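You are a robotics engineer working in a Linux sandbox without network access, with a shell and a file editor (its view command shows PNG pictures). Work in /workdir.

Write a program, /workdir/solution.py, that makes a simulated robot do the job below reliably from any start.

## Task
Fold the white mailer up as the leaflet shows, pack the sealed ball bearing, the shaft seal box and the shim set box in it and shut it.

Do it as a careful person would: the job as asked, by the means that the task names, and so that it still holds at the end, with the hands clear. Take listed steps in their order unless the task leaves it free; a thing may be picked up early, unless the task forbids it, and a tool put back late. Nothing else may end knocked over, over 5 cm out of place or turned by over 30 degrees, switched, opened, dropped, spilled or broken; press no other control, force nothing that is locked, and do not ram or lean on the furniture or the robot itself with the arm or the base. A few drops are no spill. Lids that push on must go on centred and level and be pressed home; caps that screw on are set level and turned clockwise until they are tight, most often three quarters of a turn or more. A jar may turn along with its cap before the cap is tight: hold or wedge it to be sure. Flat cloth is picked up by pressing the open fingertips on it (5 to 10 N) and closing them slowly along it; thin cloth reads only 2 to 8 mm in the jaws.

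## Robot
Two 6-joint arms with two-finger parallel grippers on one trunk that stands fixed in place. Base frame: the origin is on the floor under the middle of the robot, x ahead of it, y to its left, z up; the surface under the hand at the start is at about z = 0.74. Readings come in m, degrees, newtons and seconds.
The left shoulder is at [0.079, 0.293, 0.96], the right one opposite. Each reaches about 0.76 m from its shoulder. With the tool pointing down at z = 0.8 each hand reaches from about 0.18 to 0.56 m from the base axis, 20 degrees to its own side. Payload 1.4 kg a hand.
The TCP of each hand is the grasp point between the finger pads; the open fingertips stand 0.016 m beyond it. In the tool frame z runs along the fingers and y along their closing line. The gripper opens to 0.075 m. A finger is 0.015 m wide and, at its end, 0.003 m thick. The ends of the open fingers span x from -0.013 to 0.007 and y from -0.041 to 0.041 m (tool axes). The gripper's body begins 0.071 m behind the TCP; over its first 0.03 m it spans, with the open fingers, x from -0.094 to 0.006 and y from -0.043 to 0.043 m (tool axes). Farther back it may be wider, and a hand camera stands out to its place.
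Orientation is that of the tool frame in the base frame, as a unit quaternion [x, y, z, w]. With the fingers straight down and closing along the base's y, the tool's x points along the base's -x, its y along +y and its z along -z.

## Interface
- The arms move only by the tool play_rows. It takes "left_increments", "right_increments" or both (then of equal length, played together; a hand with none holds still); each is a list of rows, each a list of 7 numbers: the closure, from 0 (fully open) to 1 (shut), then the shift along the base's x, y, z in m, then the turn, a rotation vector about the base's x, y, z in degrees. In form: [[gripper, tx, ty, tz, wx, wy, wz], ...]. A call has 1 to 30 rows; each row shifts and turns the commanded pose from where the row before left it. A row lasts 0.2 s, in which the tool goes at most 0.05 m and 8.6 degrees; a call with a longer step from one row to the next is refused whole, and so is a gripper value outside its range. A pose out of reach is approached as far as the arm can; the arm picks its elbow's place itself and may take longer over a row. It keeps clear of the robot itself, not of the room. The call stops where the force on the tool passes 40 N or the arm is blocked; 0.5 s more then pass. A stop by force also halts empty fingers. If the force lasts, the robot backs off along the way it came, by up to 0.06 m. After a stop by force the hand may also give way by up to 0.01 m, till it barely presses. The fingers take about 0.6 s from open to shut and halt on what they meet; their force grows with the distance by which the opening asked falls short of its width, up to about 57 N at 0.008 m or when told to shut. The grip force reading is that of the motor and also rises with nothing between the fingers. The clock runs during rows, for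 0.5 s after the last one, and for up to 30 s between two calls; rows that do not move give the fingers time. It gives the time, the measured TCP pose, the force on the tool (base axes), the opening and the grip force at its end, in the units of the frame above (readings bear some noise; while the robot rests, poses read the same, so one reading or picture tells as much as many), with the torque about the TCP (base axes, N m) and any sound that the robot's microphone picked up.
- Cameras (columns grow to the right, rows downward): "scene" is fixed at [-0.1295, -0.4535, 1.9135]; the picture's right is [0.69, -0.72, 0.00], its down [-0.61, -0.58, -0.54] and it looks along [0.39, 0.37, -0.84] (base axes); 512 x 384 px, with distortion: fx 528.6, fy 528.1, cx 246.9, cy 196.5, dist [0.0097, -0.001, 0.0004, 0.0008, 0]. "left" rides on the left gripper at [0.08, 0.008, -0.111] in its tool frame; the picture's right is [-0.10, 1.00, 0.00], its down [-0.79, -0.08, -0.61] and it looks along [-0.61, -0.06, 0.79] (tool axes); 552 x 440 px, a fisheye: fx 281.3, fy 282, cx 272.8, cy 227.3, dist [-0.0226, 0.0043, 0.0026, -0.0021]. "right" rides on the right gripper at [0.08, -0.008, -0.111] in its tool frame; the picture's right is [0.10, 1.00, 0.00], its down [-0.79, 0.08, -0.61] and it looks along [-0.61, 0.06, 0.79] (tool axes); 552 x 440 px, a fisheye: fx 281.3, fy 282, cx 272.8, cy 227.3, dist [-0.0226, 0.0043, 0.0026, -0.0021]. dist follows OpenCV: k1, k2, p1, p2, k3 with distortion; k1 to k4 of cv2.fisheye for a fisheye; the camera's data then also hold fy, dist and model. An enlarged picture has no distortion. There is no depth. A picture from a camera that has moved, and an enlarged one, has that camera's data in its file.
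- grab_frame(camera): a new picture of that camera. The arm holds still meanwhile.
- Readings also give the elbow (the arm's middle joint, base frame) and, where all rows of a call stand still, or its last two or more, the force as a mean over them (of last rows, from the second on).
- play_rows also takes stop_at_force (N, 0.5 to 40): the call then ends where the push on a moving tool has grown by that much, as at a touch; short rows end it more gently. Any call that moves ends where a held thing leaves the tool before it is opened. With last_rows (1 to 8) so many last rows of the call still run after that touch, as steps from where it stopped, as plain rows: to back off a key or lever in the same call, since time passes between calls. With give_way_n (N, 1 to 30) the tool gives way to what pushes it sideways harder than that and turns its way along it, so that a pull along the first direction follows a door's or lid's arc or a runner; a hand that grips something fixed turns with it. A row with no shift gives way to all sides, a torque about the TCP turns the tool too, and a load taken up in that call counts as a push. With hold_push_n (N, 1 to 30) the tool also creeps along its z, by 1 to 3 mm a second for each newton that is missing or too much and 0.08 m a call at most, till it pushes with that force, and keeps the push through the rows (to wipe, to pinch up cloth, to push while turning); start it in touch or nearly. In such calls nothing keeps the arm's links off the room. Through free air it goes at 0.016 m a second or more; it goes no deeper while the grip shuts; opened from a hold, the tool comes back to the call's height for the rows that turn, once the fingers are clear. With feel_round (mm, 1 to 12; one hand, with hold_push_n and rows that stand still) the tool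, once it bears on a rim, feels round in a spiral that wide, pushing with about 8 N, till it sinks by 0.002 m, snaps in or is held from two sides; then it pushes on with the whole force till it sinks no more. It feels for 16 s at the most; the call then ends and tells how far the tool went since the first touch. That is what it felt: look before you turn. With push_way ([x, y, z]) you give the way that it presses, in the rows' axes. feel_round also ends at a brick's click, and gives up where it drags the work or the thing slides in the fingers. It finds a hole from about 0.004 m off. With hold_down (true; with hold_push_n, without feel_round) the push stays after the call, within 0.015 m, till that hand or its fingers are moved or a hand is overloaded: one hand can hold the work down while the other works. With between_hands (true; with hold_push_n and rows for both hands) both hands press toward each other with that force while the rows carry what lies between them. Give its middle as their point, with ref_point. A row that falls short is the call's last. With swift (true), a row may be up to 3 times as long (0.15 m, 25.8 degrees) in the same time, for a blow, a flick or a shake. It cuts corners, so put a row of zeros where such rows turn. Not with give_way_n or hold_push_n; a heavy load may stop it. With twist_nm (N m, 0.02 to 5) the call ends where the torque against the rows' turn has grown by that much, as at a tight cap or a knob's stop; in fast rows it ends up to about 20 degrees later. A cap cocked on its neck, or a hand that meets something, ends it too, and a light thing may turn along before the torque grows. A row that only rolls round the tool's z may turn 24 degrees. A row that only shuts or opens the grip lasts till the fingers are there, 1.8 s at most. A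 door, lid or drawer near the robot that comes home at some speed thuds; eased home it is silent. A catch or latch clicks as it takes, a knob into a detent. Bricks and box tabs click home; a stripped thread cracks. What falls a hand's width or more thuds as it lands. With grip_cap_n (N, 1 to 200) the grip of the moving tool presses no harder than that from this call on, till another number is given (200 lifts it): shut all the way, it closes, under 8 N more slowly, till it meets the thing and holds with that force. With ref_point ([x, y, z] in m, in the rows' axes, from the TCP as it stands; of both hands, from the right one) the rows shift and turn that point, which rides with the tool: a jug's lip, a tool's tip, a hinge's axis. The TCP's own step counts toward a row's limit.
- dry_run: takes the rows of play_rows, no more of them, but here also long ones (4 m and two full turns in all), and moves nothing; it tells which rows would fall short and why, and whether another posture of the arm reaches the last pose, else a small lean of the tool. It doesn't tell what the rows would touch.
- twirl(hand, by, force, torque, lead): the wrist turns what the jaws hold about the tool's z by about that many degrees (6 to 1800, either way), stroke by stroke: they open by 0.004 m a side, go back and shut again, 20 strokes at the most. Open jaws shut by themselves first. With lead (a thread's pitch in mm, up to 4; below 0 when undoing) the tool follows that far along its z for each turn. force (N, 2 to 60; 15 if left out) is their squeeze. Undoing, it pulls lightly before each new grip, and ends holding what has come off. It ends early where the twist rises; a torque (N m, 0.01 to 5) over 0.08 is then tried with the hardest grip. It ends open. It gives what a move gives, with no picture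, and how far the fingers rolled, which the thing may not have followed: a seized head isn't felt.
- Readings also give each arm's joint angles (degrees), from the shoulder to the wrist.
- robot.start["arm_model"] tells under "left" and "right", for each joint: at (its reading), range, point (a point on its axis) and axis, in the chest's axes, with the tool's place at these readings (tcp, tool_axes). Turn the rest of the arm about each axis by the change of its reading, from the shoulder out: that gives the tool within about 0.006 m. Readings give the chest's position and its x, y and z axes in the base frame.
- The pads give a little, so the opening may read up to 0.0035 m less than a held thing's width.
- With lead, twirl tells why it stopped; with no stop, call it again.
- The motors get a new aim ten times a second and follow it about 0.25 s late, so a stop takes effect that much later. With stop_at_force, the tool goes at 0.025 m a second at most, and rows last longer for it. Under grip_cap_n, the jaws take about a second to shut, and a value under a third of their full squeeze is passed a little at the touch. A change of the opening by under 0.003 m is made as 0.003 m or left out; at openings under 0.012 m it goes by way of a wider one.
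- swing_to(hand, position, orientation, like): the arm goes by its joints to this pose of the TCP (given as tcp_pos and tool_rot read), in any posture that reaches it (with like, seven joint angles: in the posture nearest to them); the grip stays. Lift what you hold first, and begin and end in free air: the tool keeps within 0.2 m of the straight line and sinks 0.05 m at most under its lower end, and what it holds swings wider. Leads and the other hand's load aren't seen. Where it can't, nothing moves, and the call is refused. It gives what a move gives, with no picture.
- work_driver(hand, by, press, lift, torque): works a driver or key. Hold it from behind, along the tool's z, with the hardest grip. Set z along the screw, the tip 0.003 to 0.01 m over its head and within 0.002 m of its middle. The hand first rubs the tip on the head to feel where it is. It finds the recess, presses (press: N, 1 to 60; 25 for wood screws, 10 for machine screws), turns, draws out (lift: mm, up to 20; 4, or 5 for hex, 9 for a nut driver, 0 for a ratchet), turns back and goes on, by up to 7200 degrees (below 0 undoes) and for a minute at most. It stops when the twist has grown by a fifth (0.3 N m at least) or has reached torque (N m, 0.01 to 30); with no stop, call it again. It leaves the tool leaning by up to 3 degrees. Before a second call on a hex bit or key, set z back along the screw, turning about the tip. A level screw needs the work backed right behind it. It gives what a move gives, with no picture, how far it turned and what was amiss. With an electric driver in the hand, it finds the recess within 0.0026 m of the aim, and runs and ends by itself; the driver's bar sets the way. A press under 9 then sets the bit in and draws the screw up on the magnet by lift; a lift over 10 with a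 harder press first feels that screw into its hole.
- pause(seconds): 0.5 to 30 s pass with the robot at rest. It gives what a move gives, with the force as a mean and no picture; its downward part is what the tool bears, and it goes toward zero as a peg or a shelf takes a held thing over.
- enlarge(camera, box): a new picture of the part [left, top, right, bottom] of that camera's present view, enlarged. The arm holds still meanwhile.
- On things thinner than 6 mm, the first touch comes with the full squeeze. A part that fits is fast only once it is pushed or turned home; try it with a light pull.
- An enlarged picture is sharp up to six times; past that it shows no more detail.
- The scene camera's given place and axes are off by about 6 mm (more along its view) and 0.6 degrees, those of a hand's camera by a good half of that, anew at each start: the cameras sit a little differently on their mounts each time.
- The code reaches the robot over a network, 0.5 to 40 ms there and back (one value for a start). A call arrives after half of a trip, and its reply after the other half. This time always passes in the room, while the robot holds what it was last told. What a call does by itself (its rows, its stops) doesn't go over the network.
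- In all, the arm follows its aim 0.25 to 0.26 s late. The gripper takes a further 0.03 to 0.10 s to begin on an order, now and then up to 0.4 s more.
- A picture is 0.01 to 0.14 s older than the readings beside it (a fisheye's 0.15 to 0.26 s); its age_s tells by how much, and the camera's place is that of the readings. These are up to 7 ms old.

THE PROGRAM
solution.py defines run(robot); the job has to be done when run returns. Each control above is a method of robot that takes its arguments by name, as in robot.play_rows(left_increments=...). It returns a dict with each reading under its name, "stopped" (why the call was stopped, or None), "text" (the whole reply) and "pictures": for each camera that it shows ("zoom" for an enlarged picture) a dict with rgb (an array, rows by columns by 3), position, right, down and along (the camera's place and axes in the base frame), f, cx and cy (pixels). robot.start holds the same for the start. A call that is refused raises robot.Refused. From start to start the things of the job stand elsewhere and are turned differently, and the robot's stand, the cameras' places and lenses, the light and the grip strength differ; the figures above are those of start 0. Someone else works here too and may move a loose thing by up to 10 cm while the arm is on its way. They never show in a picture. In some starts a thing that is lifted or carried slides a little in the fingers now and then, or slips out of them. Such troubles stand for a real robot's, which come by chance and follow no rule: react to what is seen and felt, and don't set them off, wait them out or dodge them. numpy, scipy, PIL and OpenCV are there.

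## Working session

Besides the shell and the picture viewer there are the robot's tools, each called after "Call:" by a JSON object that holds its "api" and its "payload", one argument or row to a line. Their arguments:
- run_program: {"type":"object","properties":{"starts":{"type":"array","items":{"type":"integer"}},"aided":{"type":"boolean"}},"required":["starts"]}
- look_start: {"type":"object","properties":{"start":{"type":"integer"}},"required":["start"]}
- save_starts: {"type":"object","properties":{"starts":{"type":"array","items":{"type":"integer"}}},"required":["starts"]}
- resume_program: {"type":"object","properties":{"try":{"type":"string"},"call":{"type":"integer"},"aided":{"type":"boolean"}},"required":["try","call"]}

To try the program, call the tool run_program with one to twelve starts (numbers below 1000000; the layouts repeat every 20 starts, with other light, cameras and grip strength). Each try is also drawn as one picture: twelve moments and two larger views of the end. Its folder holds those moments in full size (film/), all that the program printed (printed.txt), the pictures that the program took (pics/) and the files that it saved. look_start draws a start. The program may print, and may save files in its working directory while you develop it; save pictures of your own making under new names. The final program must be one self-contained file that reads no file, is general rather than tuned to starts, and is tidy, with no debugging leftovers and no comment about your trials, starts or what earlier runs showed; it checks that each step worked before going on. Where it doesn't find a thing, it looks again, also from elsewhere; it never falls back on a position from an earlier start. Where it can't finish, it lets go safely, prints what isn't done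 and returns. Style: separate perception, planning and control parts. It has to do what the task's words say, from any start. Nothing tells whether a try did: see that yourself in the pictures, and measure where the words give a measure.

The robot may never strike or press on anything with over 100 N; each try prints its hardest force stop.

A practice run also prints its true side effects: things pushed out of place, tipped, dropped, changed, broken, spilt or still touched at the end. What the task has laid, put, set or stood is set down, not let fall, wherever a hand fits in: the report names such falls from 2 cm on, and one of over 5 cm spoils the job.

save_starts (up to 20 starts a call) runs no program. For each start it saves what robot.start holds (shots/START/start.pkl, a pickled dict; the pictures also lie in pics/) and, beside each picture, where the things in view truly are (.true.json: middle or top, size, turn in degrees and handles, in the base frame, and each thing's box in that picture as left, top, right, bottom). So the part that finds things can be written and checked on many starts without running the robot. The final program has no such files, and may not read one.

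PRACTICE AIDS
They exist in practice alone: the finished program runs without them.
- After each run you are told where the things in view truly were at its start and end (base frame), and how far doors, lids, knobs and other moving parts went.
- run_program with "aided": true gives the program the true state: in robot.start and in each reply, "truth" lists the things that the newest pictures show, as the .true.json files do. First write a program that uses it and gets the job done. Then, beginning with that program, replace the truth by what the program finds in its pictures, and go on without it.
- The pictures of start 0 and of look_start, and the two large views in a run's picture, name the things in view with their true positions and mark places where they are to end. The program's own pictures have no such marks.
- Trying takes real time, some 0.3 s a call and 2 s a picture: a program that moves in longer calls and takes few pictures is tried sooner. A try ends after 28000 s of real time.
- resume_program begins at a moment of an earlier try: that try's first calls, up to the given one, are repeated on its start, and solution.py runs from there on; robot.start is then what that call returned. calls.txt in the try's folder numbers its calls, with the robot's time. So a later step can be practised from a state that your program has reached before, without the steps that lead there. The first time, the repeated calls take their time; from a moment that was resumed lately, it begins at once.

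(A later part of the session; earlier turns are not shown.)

View /workdir/tmp/a.png

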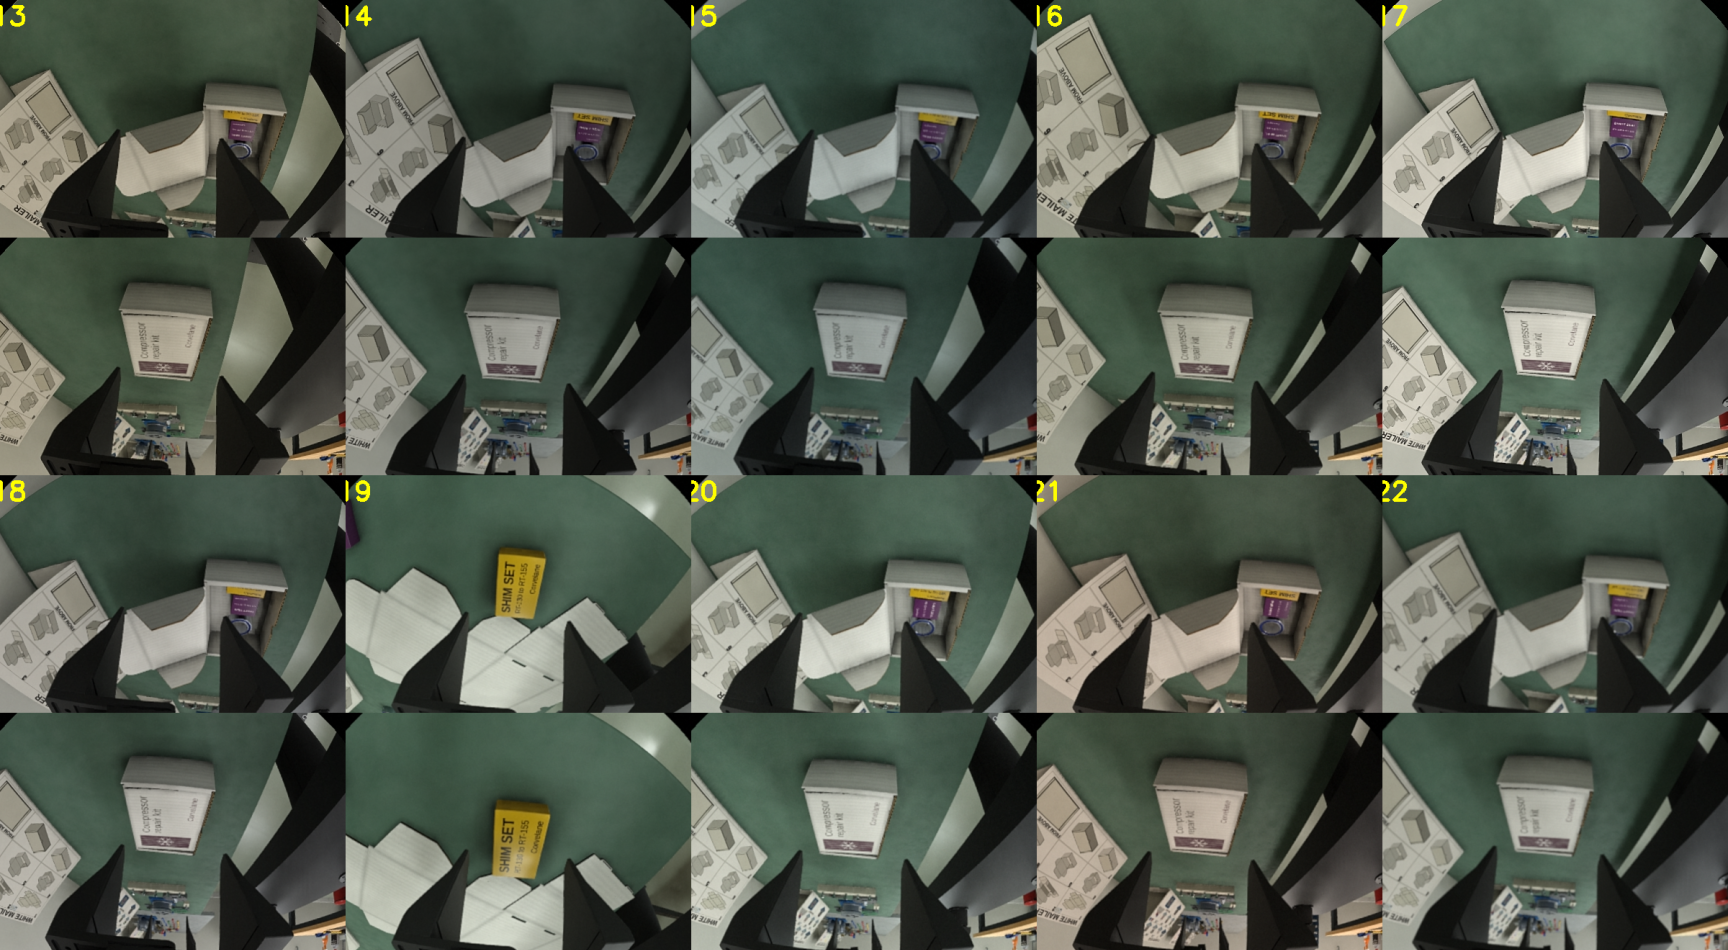

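```bash
cd /workdir && cat src/f_job.py
```

```text
PARK = {hand: Station(np.eye(4), hand).pose(tool(30, 10), [320, -345, 960]) for hand in HANDS}
SLANT = tool(90, 30)
SET_TIME = 6  # seconds for which a crease is held to take its set
NIP = 15  # the grip (N) on the edge of the flat front wall
HIGH = 170  # the height (mm) at which the fingertips pass over the open lid
FULL_GRIP = 200
TRIES = 3
STROKES = ((37, 9.5), (35, 9.8), (38, 9.3), (33, 10.0), (40, 9.6), (35, 9.2))  # height and jaw opening (mm) on a side wall
SIDE_WALL = ("outer wall", "wall top", "inner wall")


class Hands:
    """Moves that all steps of the job share."""

    def __init__(self, arms, eyes):
        self.arms = arms
        self.eyes = eyes

    def station(self, hand):
        return Station(self.eyes.frame, hand)

    def route(self, hand, way, height=105):
        """The ways up from where the hand is, across above that height (mm) and down to a pose."""
        level = TABLE + height * MM
        up, over = self.arms.aim(hand).copy(), way.pose.copy()
        for p in (up, over):
            p[2, 3] += max(0, level - apply(p, np.array(TIP) * MM)[2])
        ease = [Way(pose(place=[0, 0, min(rest, over[2, 3] - way.pose[2, 3])]) @ way.pose, step=step)
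                for rest, step in ((0.025, 25), (0.008, 10), (0, 4))]
        return [Way(up, load=NO_LOAD), Way(over, gap=way.gap, free=True, step=40), *ease, Way(rows=2)]

    def travel(self, ways, height=105):
        """Brings free hands to the ends of these ways, and goes on once if the move is cut short."""
        for _ in range(2):
            arrived = self.arms.move({hand: self.route(hand, way, height) for hand, way in ways.items()})
            for hand in ways:
                self.arms.resume(hand)
            if arrived:
                return

    def go(self, ways, height=105):
        self.travel(ways, height)
        self.arms.settle(*ways)

    def park(self, *hands):
        self.travel({hand: Way(PARK[hand]) for hand in hands})

    def hold(self, hand, u, v, rot=SLANT, force=18, brace=0 * Z, other=None, height=105, z=CARD):
        """Presses the card down with one hand, while the other goes to its own start."""
        above, press = self.station(hand).hold(u, v, rot, force, brace, z)
        self.go({hand: above, **({OTHER[hand]: other} if other else {})}, height)
        self.arms.move({hand: press})

    def hold_rim(self, hand, other, height):
        self.hold(hand, -45, -84, tool(0, 55), 12, other=other, height=height, z=RIM - 2)

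    def let_go(self, *hands):
        self.arms.move({hand: [Way(load=NO_LOAD, rows=3), Way(raised(self.arms.aim(hand), 15), step=8)] for hand in hands})

    def relax(self, hand):
        """The ways that take the load off a hand where it stands, so that it does not jump when its jaws open."""
        return [Way(self.arms.where(hand), load=NO_LOAD, rows=3), Way(rows=2)]

    def drop_card(self, hand, gap=30, distance=45):
        """Opens the jaws and draws the fingers back along themselves."""
        back = self.arms.where(hand) @ pose(place=-distance * MM * Z)
        self.arms.move({hand: [*self.relax(hand), Way(gap=gap, rows=3), Way(back, step=12)]})

    def pinch(self, hand, way):
        """Shuts the jaws, and tells whether they have card between them."""
        self.arms.move({hand: [way]}, grip_cap_n=FULL_GRIP)
        return 0.9 < self.arms.opening(hand) < 7

    def inspect(self, expect={}, vantage=None):
        """Looks at the mailer with both hands, if need be again from higher up."""
        rot, place = vantage or (VANTAGE if self.eyes.angles["right outer wall"] < 45 else LID_VANTAGE)
        for shift in ((0, 0, 0), (20, 0, 70), (-20, -40, 50)):
            self.travel({hand: self.station(hand).way(rot, np.add(place, shift), gap=OPEN) for hand in HANDS})
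            if self.eyes.look(expect):
                return
        raise Trouble("the mailer was lost from sight")

    def until(self, done, step, trouble):
        """Does a step till it has worked."""
        for _ in range(2 * TRIES):
            if done():
                return
            step()
        if not done():
            raise Trouble(trouble)

    def repeat(self, step, least, *names):
        """Does a step till some panels rest at that angle or more."""
        self.until(lambda: min(self.eyes.angles[name] for name in names) >= least, step, f"the {' and '.join(names)} would not stay folded")

    def bring(self, goal, slide_to):
        """Slides the mailer till it is near a pose."""
        def near(distance, angle):
            return np.less(apart(self.eyes.frame, goal), (distance * MM, angle)).all()

        for _ in range(TRIES + 1):
            if not near(9, 3.5):
                slide_to(goal)
                self.inspect()
        if not near(30, 10):
            raise Trouble("the mailer would not slide into place")

    def tow(self, goal, hand="right"):
        """Slides the tray to a pose by its front wall."""
        self.park(OTHER[hand])
        self.go({hand: self.station(hand).on_front(80, gap=30)}, HIGH)
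        self.arms.move({hand: [self.station(hand).on_front(step=10)]})
        if self.pinch(hand, Way(gap=0, rows=4)):
            self.arms.move({hand: [Station(frame, hand).on_front() for frame in between(self.eyes.frame, goal)] + [Way(rows=2)]})
            self.arms.settle(hand, within=3)
            self.eyes.frame = goal
        self.drop_card(hand)

    def slide(self, hands, holds, start, goal, height=105):
        """Slides a thing between two poses under a fingertip of these hands, each with the hold that suits its arm."""
        def strain(hand, hold):
            return sum(self.arms.arm[hand].strain(Station(frame, hand).hold(*hold)[0].pose) for frame in (start, goal))

        chosen = {hand: min(holds, key=partial(strain, hand)) for hand in hands}
        ways = {hand: Station(start, hand).hold(*chosen[hand]) for hand in hands}
        self.go({hand: ways[hand][0] for hand in hands}, height)
        self.arms.move({hand: ways[hand][1] for hand in hands})
        self.arms.move({hand: sliding(hand, between(start, goal), *chosen[hand]) for hand in hands})
        self.let_go(*hands)

    def withdraw(self):
        """Takes the load off both hands, opens them and lifts them clear."""
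        self.arms.move({hand: [*self.relax(hand), Way(gap=max(30, self.arms.opening(hand) + 8), rows=3)] for hand in HANDS},
                       grip_cap_n=FULL_GRIP)
        self.travel({hand: Way(PARK[hand], gap=OPEN) for hand in HANDS}, 220)


class Packer(Hands):
    """Finds the parts, sets them aside and packs them."""

    def search(self, part):
        """Looks over the table with both hands till one sees the part whole. At the last, some of it will do."""
        views = []
        for rot, place in SEARCH:
            self.travel({hand: Station(np.eye(4), hand).way(rot, place, gap=OPEN) for hand in HANDS}, HIGH)
            views += [self.eyes.view(self.eyes.shoot(hand)) for hand in (part.hand, OTHER[part.hand])]
            if self.eyes.sight(part, views[-2:]):
                return
        if not self.eyes.sight(part, views[::2], PARTLY):
            raise Trouble(f"the {part.name} is nowhere to be seen")

    def holds(self, part):
        return abs(self.arms.opening(part.hand) - part.size[1] + 1) < 5

    def close_in(self, part, grasp):
        """Brings the open jaws down round a part, looking again on the way, and tells the grasp, or None if the part is not there."""
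        hand = part.hand
        self.go({hand: Way(raised(grasp, 55), gap=OPEN)}, HIGH)
        for height, leeway, step in ((24, 20, 12), (0, 6, 6)):
            if not self.eyes.sight(part, [self.eyes.view(self.eyes.shoot(hand))]):
                return None
            guess, grasp = grasp, min((found[0] for found in grasps(part, self.eyes.parts[part])), key=lambda p: apart(p, grasp)[1])
            if apart(grasp, guess)[0] > leeway * MM or apart(grasp, guess)[1] > 15:
                return None
            self.arms.move({hand: [Way(raised(grasp, height), step=step), Way(rows=2)]})
        return grasp if apply(self.arms.where(hand) - grasp, np.array(TIP) * MM)[2] < 6 * MM else None

    def choose_grasp(self, part, place):
        """The grasp of a part that suits the arm and leaves the hand most room, with its lean, or None if the hand cannot get at it."""
        arm, obstacles, choices = self.arms.arm[part.hand], self.eyes.obstacles(part), []
        for grasp, lean in grasps(part, place):
            strain, room = arm.strain(grasp), clearance(grasp, OPEN, obstacles)
            if strain < 8 and room > 0:
                choices.append((strain + lean / 100 + ramp(room, (0, 1.5), (40, 0)) + crowding(grasp, ~self.eyes.table) / 60, grasp, lean))
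        return min(choices, key=lambda choice: choice[0])[1:] if choices else None

    def draw_out(self, part, place):
        """Slides a part to a free place under a fingertip. The tray is towed off one that lies under its lid, and back again."""
        hand, home, top = part.hand, self.eyes.frame, (part.size[2] - CARD) * MM * Z
        start = pose(place=place[:3, 3] + top)
        goal = pose(place=self.free_place(part, 18, place, patch(home, -125, 300, -250, 190)) + top)
        for _ in range(TRIES):
            obstacles = self.eyes.obstacles(part)
            holds = [hold for hold in PART_HOLDS if clearance(Station(start, hand).hold(*hold)[1][0].pose, 0, obstacles) > 4]
            if holds:
                self.park(OTHER[hand])
                self.slide([hand], holds, start, goal, HIGH)
                self.eyes.parts.pop(part, None)
                self.inspect()
                break
            self.bring(pose(place=-SIGN[hand] * 55 * MM * V) @ self.eyes.frame, self.tow)
        self.bring(home, self.tow)

    def free_place(self, part, lean, near, needed):
        shoulder = self.arms.arm[part.hand].chain.points[0]
        return free_place(part, lean, near[:3, 3], shoulder, needed, self.eyes.table, self.eyes.others(part))

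    def pick(self, part):
        """Takes a part up, and tells the grasp and its lean."""
        hand = part.hand
        for _ in range(8):
            if part not in self.eyes.parts:
                self.search(part)
            place = self.eyes.parts.pop(part)
            choice = self.choose_grasp(part, place)
            if choice is None:
                self.draw_out(part, place)
                continue
            self.park(OTHER[hand])
            grasp, lean = self.close_in(part, choice[0]), choice[1]
            if grasp is None:
                continue
            self.arms.settle(hand, within=2)
            self.arms.move({hand: [Way(gap=0), Way(rows=6)]}, grip_cap_n=part.squeeze)
            if self.holds(part) and self.carry(part, [Way(raised(grasp, CARRY), step=10)]):
                del self.eyes.parts[part]
                return grasp, lean
            self.arms.move({hand: [Way(gap=OPEN, rows=3), Way(raised(grasp, 55))]})
        raise Trouble(f"the {part.name} could not be picked up")

    def carry(self, part, ways):
        """Moves a part, and tells whether it is still in the jaws."""
        self.arms.move({part.hand: ways}, carrying=True)
        return self.holds(part)

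    def put(self, part, over, down, up):
        """Carries a part over a place, sets it down unless it has slipped out, and lifts the open jaws from there."""
        if self.carry(part, over):
            self.arms.settle(part.hand, within=2)
            shift = pose(place=-self.eyes.askew(part))
            self.carry(part, [Way(shift @ way.pose, step=way.step) for way in down] + [Way(rows=2)])
            self.arms.move({part.hand: [Way(gap=part.size[1] + 10), Way(rows=3), up, Way(rows=2)]})
        else:
            self.travel({part.hand: up._replace(gap=OPEN)})

    def make_room(self, needed):
        """Sets aside the parts that lie on these plots of the table."""
        for part in PARTS:
            for _ in range(TRIES):
                if part not in self.eyes.parts:
                    self.search(part)
                if not (under_part(part, self.eyes.parts[part], 2) & needed).any():
                    break
                grasp, lean = self.pick(part)
                self.put(part, *aside(lean, self.free_place(part, lean, grasp, needed)))
                self.eyes.sight(part, [self.eyes.view(self.eyes.shoot(part.hand))])

    def pack(self, part):
        """Sets a part down in the box. One that slips out on the way is looked for and taken again."""
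        for _ in range(4):
            self.put(part, *self.station(part.hand).set_down(part, *self.pick(part)))
            if self.eyes.in_box(part):
                self.eyes.packed.add(part)
            self.inspect()
            if part in self.eyes.packed:
                return
        raise Trouble(f"the {part.name} could not be packed")


class Tray(Hands):
    """Lays the blank out and folds it into an open tray."""

    def survey(self):
        """Finds the blank, and looks at it from several sides to learn the arms' errors."""
        for height in (0, 30, 60):
            self.eyes.frame, sightings = None, []
            for rot, place in SURVEY:
                shift = pose(place=[0, 0 if self.eyes.frame is None else 0.6 * self.eyes.frame[1, 3], height * MM])
                self.arms.move({hand: [Way(Station(shift, hand).pose(rot, place), gap=OPEN, free=True, step=40), Way(rows=3)]
                                for hand in HANDS})
                for hand in HANDS:
                    self.arms.resume(hand)
                    shot = self.eyes.shoot(hand)
                    sightings.append((shot, self.eyes.sight_blank(shot)))
            if self.eyes.learn(sightings):
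                return
        raise Trouble("the blank was not seen well enough")

    def drag(self, spots, goal):
        """Slides the blank to a pose under a fingertip of each hand."""
        self.slide(HANDS, [(*place, tool(yaw), 5) for place in spots for yaw in (-20, 20, 60)], self.eyes.frame, goal)
        self.eyes.frame = goal

    def pry(self, hand, plan):
        """Pries a flat panel up by its edge."""
        _, bear, rise, off = plan
        self.arms.move({hand: bear})
        self.arms.follow(hand, rise)
        self.arms.move({hand: off})

    def raise_wing(self):
        """Stands the lid's right wing up as a handle."""
        pry, under, over, away = self.station("right").wing_lift()
        lifted = self.eyes.angles["right lid wing"] > 16
        self.hold("left", 185, -60, tool(90, 38, 10), 17, 2.5 * V, under[0] if lifted else pry[0], 60)
        if not lifted:
            self.pry("right", pry)
        self.arms.move({"right": under})
        self.arms.follow("right", over)
        self.arms.move({"right": away})
        self.let_go("left")
        self.inspect({"right lid wing": 52})

    def fold_back_wall(self, hand="right"):
        self.repeat(self.raise_wing, 28 if self.eyes.angles["back wall"] < 20 else 0, "right lid wing")
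        reach, over, away = self.station(hand).back_fold(self.eyes.angles)
        self.hold(OTHER[hand], -18, -45, tool(90, 30, 10), other=reach[0], height=60)
        self.arms.move({hand: reach[1:]})
        self.arms.settle(hand)
        if self.pinch(hand, Way(gap=0, rows=3)) and self.arms.follow(hand, over, hold=SET_TIME):
            self.arms.move({hand: away})
        else:
            self.drop_card(hand)
        self.let_go(OTHER[hand])
        self.inspect({"back wall": 77, "lid": -60, "right lid wing": 42, "left back ear": -10, "right back ear": -10})

    def start_front_wall(self, hand="right"):
        above, stand, nip, roll, off = self.station(hand).front_start()
        self.park(OTHER[hand])
        self.go({hand: above}, 60)
        self.arms.move({hand: stand})
        self.arms.move({hand: nip}, grip_cap_n=NIP)
        self.arms.move({hand: roll})
        self.arms.move({hand: off})
        self.inspect({"front wall": 19})

    def fold_front_wall(self, hand="right"):
        self.repeat(self.start_front_wall, 12, "front wall")
        under, over, away = self.station(hand).front_lift(self.eyes.angles["front wall"])
        self.hold(OTHER[hand], 20, -50, tool(90, 36), 23, -1.5 * U, under[0], 60)
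        self.arms.move({hand: under[1:]}, grip_cap_n=FULL_GRIP)
        self.arms.follow(hand, over, hold=SET_TIME)
        self.arms.move({hand: away})
        self.let_go(OTHER[hand])
        self.inspect({"front wall": 85, "left front ear": -10, "right front ear": -10})

    def fold_ears(self, hand):
        angles = self.eyes.angles
        self.hold(OTHER[hand], 0, -195, tool(-10), 10)
        for wall in ("front", "back"):
            if angles[f"{hand} {wall} ear"] >= 72:
                continue
            reach, pinch, over, away = self.station(hand).ear_twist(wall, angles[wall + " wall"], angles[f"{hand} {wall} ear"])
            self.go({hand: reach[0]}, 85)
            self.arms.move({hand: reach[1:]})
            if self.pinch(hand, pinch):
                self.arms.follow(hand, over, 8, 2)
                self.arms.move({hand: away})
            else:
                self.drop_card(hand)
        self.let_go(OTHER[hand])
        self.inspect({f"{hand} {wall} ear": 85 for wall in ("front", "back")})

    def fold_side(self, hand):
        clicks = self.arms.clicks
        self.until(lambda: self.arms.clicks > clicks, partial(self.roll_side, hand), f"the {hand} wall would not lock")
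        above, press = self.station(hand).side_press()
        self.park(OTHER[hand])
        self.go({hand: above}, 80)
        self.arms.move({hand: press}, grip_cap_n=FULL_GRIP)
        self.let_go(hand)
        walls = [f"{hand} {name}" for name in (*SIDE_WALL, "front ear", "back ear")]
        self.eyes.angles.update(dict.fromkeys([*walls, "front wall", "back wall"], 90))
        self.inspect({"lid": -61})

    def lift_side(self, hand):
        pry = self.station(hand).side_lift()
        self.hold(OTHER[hand], 0, -45, SLANT, 20, 2.5 * V, pry[0])
        self.pry(hand, pry)
        self.let_go(OTHER[hand])
        self.inspect({f"{hand} {name}": angle for name, angle in zip(SIDE_WALL, (6, 17, 1))})

    def roll_side(self, hand):
        """Rolls a side wall in over its ears and locks it. One that gets away from the fingers is let spring back."""
        other, names = OTHER[hand], [f"{hand} {name}" for name in SIDE_WALL]
        sprung = self.eyes.angles[names[-1]] > 35
        self.until(lambda: sprung or spot(names[-1], self.eyes.angles, 0, SIGN[hand] * 228.9)[2] > 20, partial(self.lift_side, hand),
                   f"the {hand} wall would not come off the table")
        under, rise, sink, home = self.station(hand).side_roll(sprung)
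        self.hold(other, 0, -45, SLANT, 20, 2.5 * V, under[0])
        self.arms.move({hand: under})
        turned = self.arms.follow(hand, rise) and self.outward(hand, self.arms.aim(hand)) + 7 > self.outward(hand, self.arms.where(hand))
        self.let_go(other)
        if turned:
            self.eyes.angles.update(dict.fromkeys(names, 90))
        if turned and self.turn_down(hand, sink, home):
            self.arms.move({hand: [*self.relax(hand), Way(gap=28, rows=2), self.station(hand).astride_side(85)]})
        else:
            self.drop_card(hand, OPEN, 80)
            self.inspect(dict(zip(names, (55, 50, 55) if turned else (42, 30, 10))))

    def outward(self, hand, place):
        """How far (mm) the fingertips of a pose are from the box's middle, toward the hand's own side."""
        return SIGN[hand] * apply(inverse(self.eyes.frame) @ place, np.array(TIP) * MM)[1] / MM

    def turn_down(self, hand, sink, home):
        """Turns the inner wall down into its slots. For the first side, the other hand stands the back wall upright."""
        other, angles = OTHER[hand], self.eyes.angles
        reach, draw, away = self.station(other).steady(angles["back wall"], angles[other + " back ear"])
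        first = angles[other + " inner wall"] < 90
        if first:
            self.go({other: reach[0]}, 85)
            self.arms.move({other: reach[1:] + draw})
        clicks = self.arms.clicks
        if self.arms.follow(hand, sink) and self.arms.move({hand: home}):
            for height, gap in STROKES:
                self.eyes.frame = self.eyes.frame @ pose(place=SIGN[hand] * (self.outward(hand, self.arms.where(hand)) - 95) * MM * V)
                if self.arms.clicks > clicks or not self.stroke(hand, height, gap):
                    break
        if first:
            self.arms.move({other: away})
        return self.arms.clicks > clicks

    def stroke(self, hand, height, gap):
        """Strokes the double wall downward from a height, and tells whether the jaws had the wall between them."""
        self.arms.move({hand: [*self.relax(hand), Way(gap=17), Way(rows=2), self.station(hand).astride_side(height, step=6), Way(rows=2)]})
        self.arms.move({hand: [Way(gap=gap), Way(rows=6)]})
        return 6 < self.arms.opening(hand) < 18 and self.arms.move({hand: self.station(hand).side_stroke(height, self.arms.squeeze(hand))})


class Lid(Hands):
    """Folds the lid's wings and its tuck, and shuts it."""

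    def fold_wing(self, side):
        """The hand on the wing's side can turn it only so far; the other hand does the rest."""
        name = side + " lid wing"
        self.repeat(partial(self.twist_wing, side, side, 20, 136, 2), 62, name)
        self.eyes.angles[name] = min(self.eyes.angles[name], 77)
        self.repeat(partial(self.twist_wing, side, OTHER[side], 84, 147, SET_TIME), 80, name)

    def twist_wing(self, side, hand, first, last, time):
        name = side + " lid wing"
        reach, pinch, over, away = self.station(side).wing_twist(self.eyes.angles, self.eyes.angles[name], first, last)
        self.park(OTHER[hand])
        self.go({hand: reach[0]}, HIGH)
        self.arms.move({hand: reach[1:]})
        twisted = self.pinch(hand, pinch) and self.arms.move({hand: over})
        if twisted:
            self.arms.wait(time)
            self.arms.move({hand: away})
        else:
            self.drop_card(hand)
        self.inspect({name: 0.58 * last if twisted else self.eyes.angles[name], "lid": -60})

    def twist_tuck(self, hand="right"):
        beyond, draw, pinch, over, away = self.station(hand).tuck_twist(self.eyes.angles)
        self.hold_rim(OTHER[hand], beyond, HIGH)
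        self.arms.move({hand: draw})
        if self.pinch(hand, pinch):
            self.arms.move({hand: over})
            self.arms.move({hand: away})
        else:
            self.drop_card(hand)
        self.let_go(OTHER[hand])
        self.inspect({"lid": -14, "tuck": 60})

    def tuck_in(self, hand):
        """Draws the lid over with its tuck behind the front wall, and tells whether it stayed in the jaws."""
        other, angles = OTHER[hand], self.eyes.angles
        beyond, bend, enter = self.station(hand).lid_tuck(angles["back wall"] + angles["lid"], angles["tuck"])
        if angles["lid"] < 15:
            self.hold_rim(other, beyond, 240)
        else:
            self.go({hand: beyond}, 240)
        bent = self.arms.track(hand, bend, [0, 2])
        self.let_go(other)
        self.arms.move({other: [self.station(other).way(*SHUT_VANTAGE, gap=OPEN)]})
        return bent and self.arms.track(hand, enter, [2])

    def press_lid(self, hand):
        """Presses the lid home, and tells whether the finger on it came down to the rim."""
        for force in (14, 26):
            self.arms.move({hand: [self.station(hand).lid_press(force)]})
            if abs(apply(self.arms.where(hand) - self.arms.aim(hand), np.array(TIP) * MM)[2] + 2 * MM) < 7 * MM:
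                self.arms.wait(SET_TIME)
                self.let_go(hand)
                return True
        return False

    def shut(self, hand="right"):
        """Shuts the lid, and tells whether it was felt to go home and is seen to stay there."""
        if self.eyes.angles["lid"] > 70:
            self.go({hand: Way(raised(self.station(hand).lid_press(0).pose, 30), gap=OPEN)})
        home = (self.eyes.angles["lid"] > 70 or self.tuck_in(hand)) and self.press_lid(hand)
        if not home:
            self.drop_card(hand, OPEN, 60)
        self.travel({hand: self.station(hand).way(*SHUT_VANTAGE, gap=OPEN) for hand in HANDS})
        if self.eyes.uncovered():
            self.eyes.angles["lid"] = 55  # it may stand anywhere between upright and its tuck on the rim
            self.inspect({"lid": -7, "tuck": 70})
            return False
        self.eyes.angles.update({side + " lid wing": 89 for side in HANDS})
        self.inspect({"lid": 88, "tuck": 78}, SHUT_VANTAGE)
        return home and self.eyes.angles["lid"] > 81

    def close_lid(self):
        if not any(self.shut() for _ in range(TRIES + 1)):
            raise Trouble("the lid would not stay shut")


class Job(Packer, Tray, Lid):
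    """The steps of the leaflet, with the packing before the lid."""

    def lay_out(self):
        place = first_place(self.eyes.table)
        self.make_room(swept(self.eyes.frame, place) | wing_work(place) | tray_work(SECOND_PLACE))
        self.inspect()
        self.bring(place, partial(self.drag, [(-10, -140), (45, -140), (95, -122)]))

    def move_on(self):
        self.make_room(swept(self.eyes.frame, SECOND_PLACE) | tray_work(SECOND_PLACE))
        self.bring(SECOND_PLACE, partial(self.drag, [(-10, -140)]))

    def steps(self):
        def fold(what, step, least, *names):
            return "fold " + what, partial(self.repeat, step, least, *names)

        return [("find the blank", self.survey), ("lay it out", self.lay_out),
                fold("the back wall", self.fold_back_wall, 66, "back wall"), ("move it on", self.move_on),
                fold("the front wall", self.fold_front_wall, 72, "front wall"),
                *(fold(f"the {side} ears", partial(self.fold_ears, side), 72, side + " front ear", side + " back ear") for side in HANDS[::-1]),
                *((f"fold the {side} wall", partial(self.fold_side, side)) for side in HANDS),
                *(("pack the " + part.name, partial(self.pack, part)) for part in PARTS),
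                *((f"fold the {side} wing", partial(self.fold_wing, side)) for side in HANDS),
                ("draw the tray near", partial(self.bring, LAST_PLACE, self.tow)),
                fold("the tuck", self.twist_tuck, 45, "tuck"), ("shut the lid", self.close_lid)]


def run(robot):
    arms = Arms(robot)
    job = Job(arms, Eyes(arms))
    steps = job.steps()
    try:
        while steps:
            steps[0][1]()
            del steps[0]
        print("The mailer is packed and shut.")
    except (Trouble, robot.Refused) as trouble:
        print(f"Stopped, as {trouble}. Not done: " + ", ".join(name for name, _ in steps) + ".")
    job.withdraw()
```

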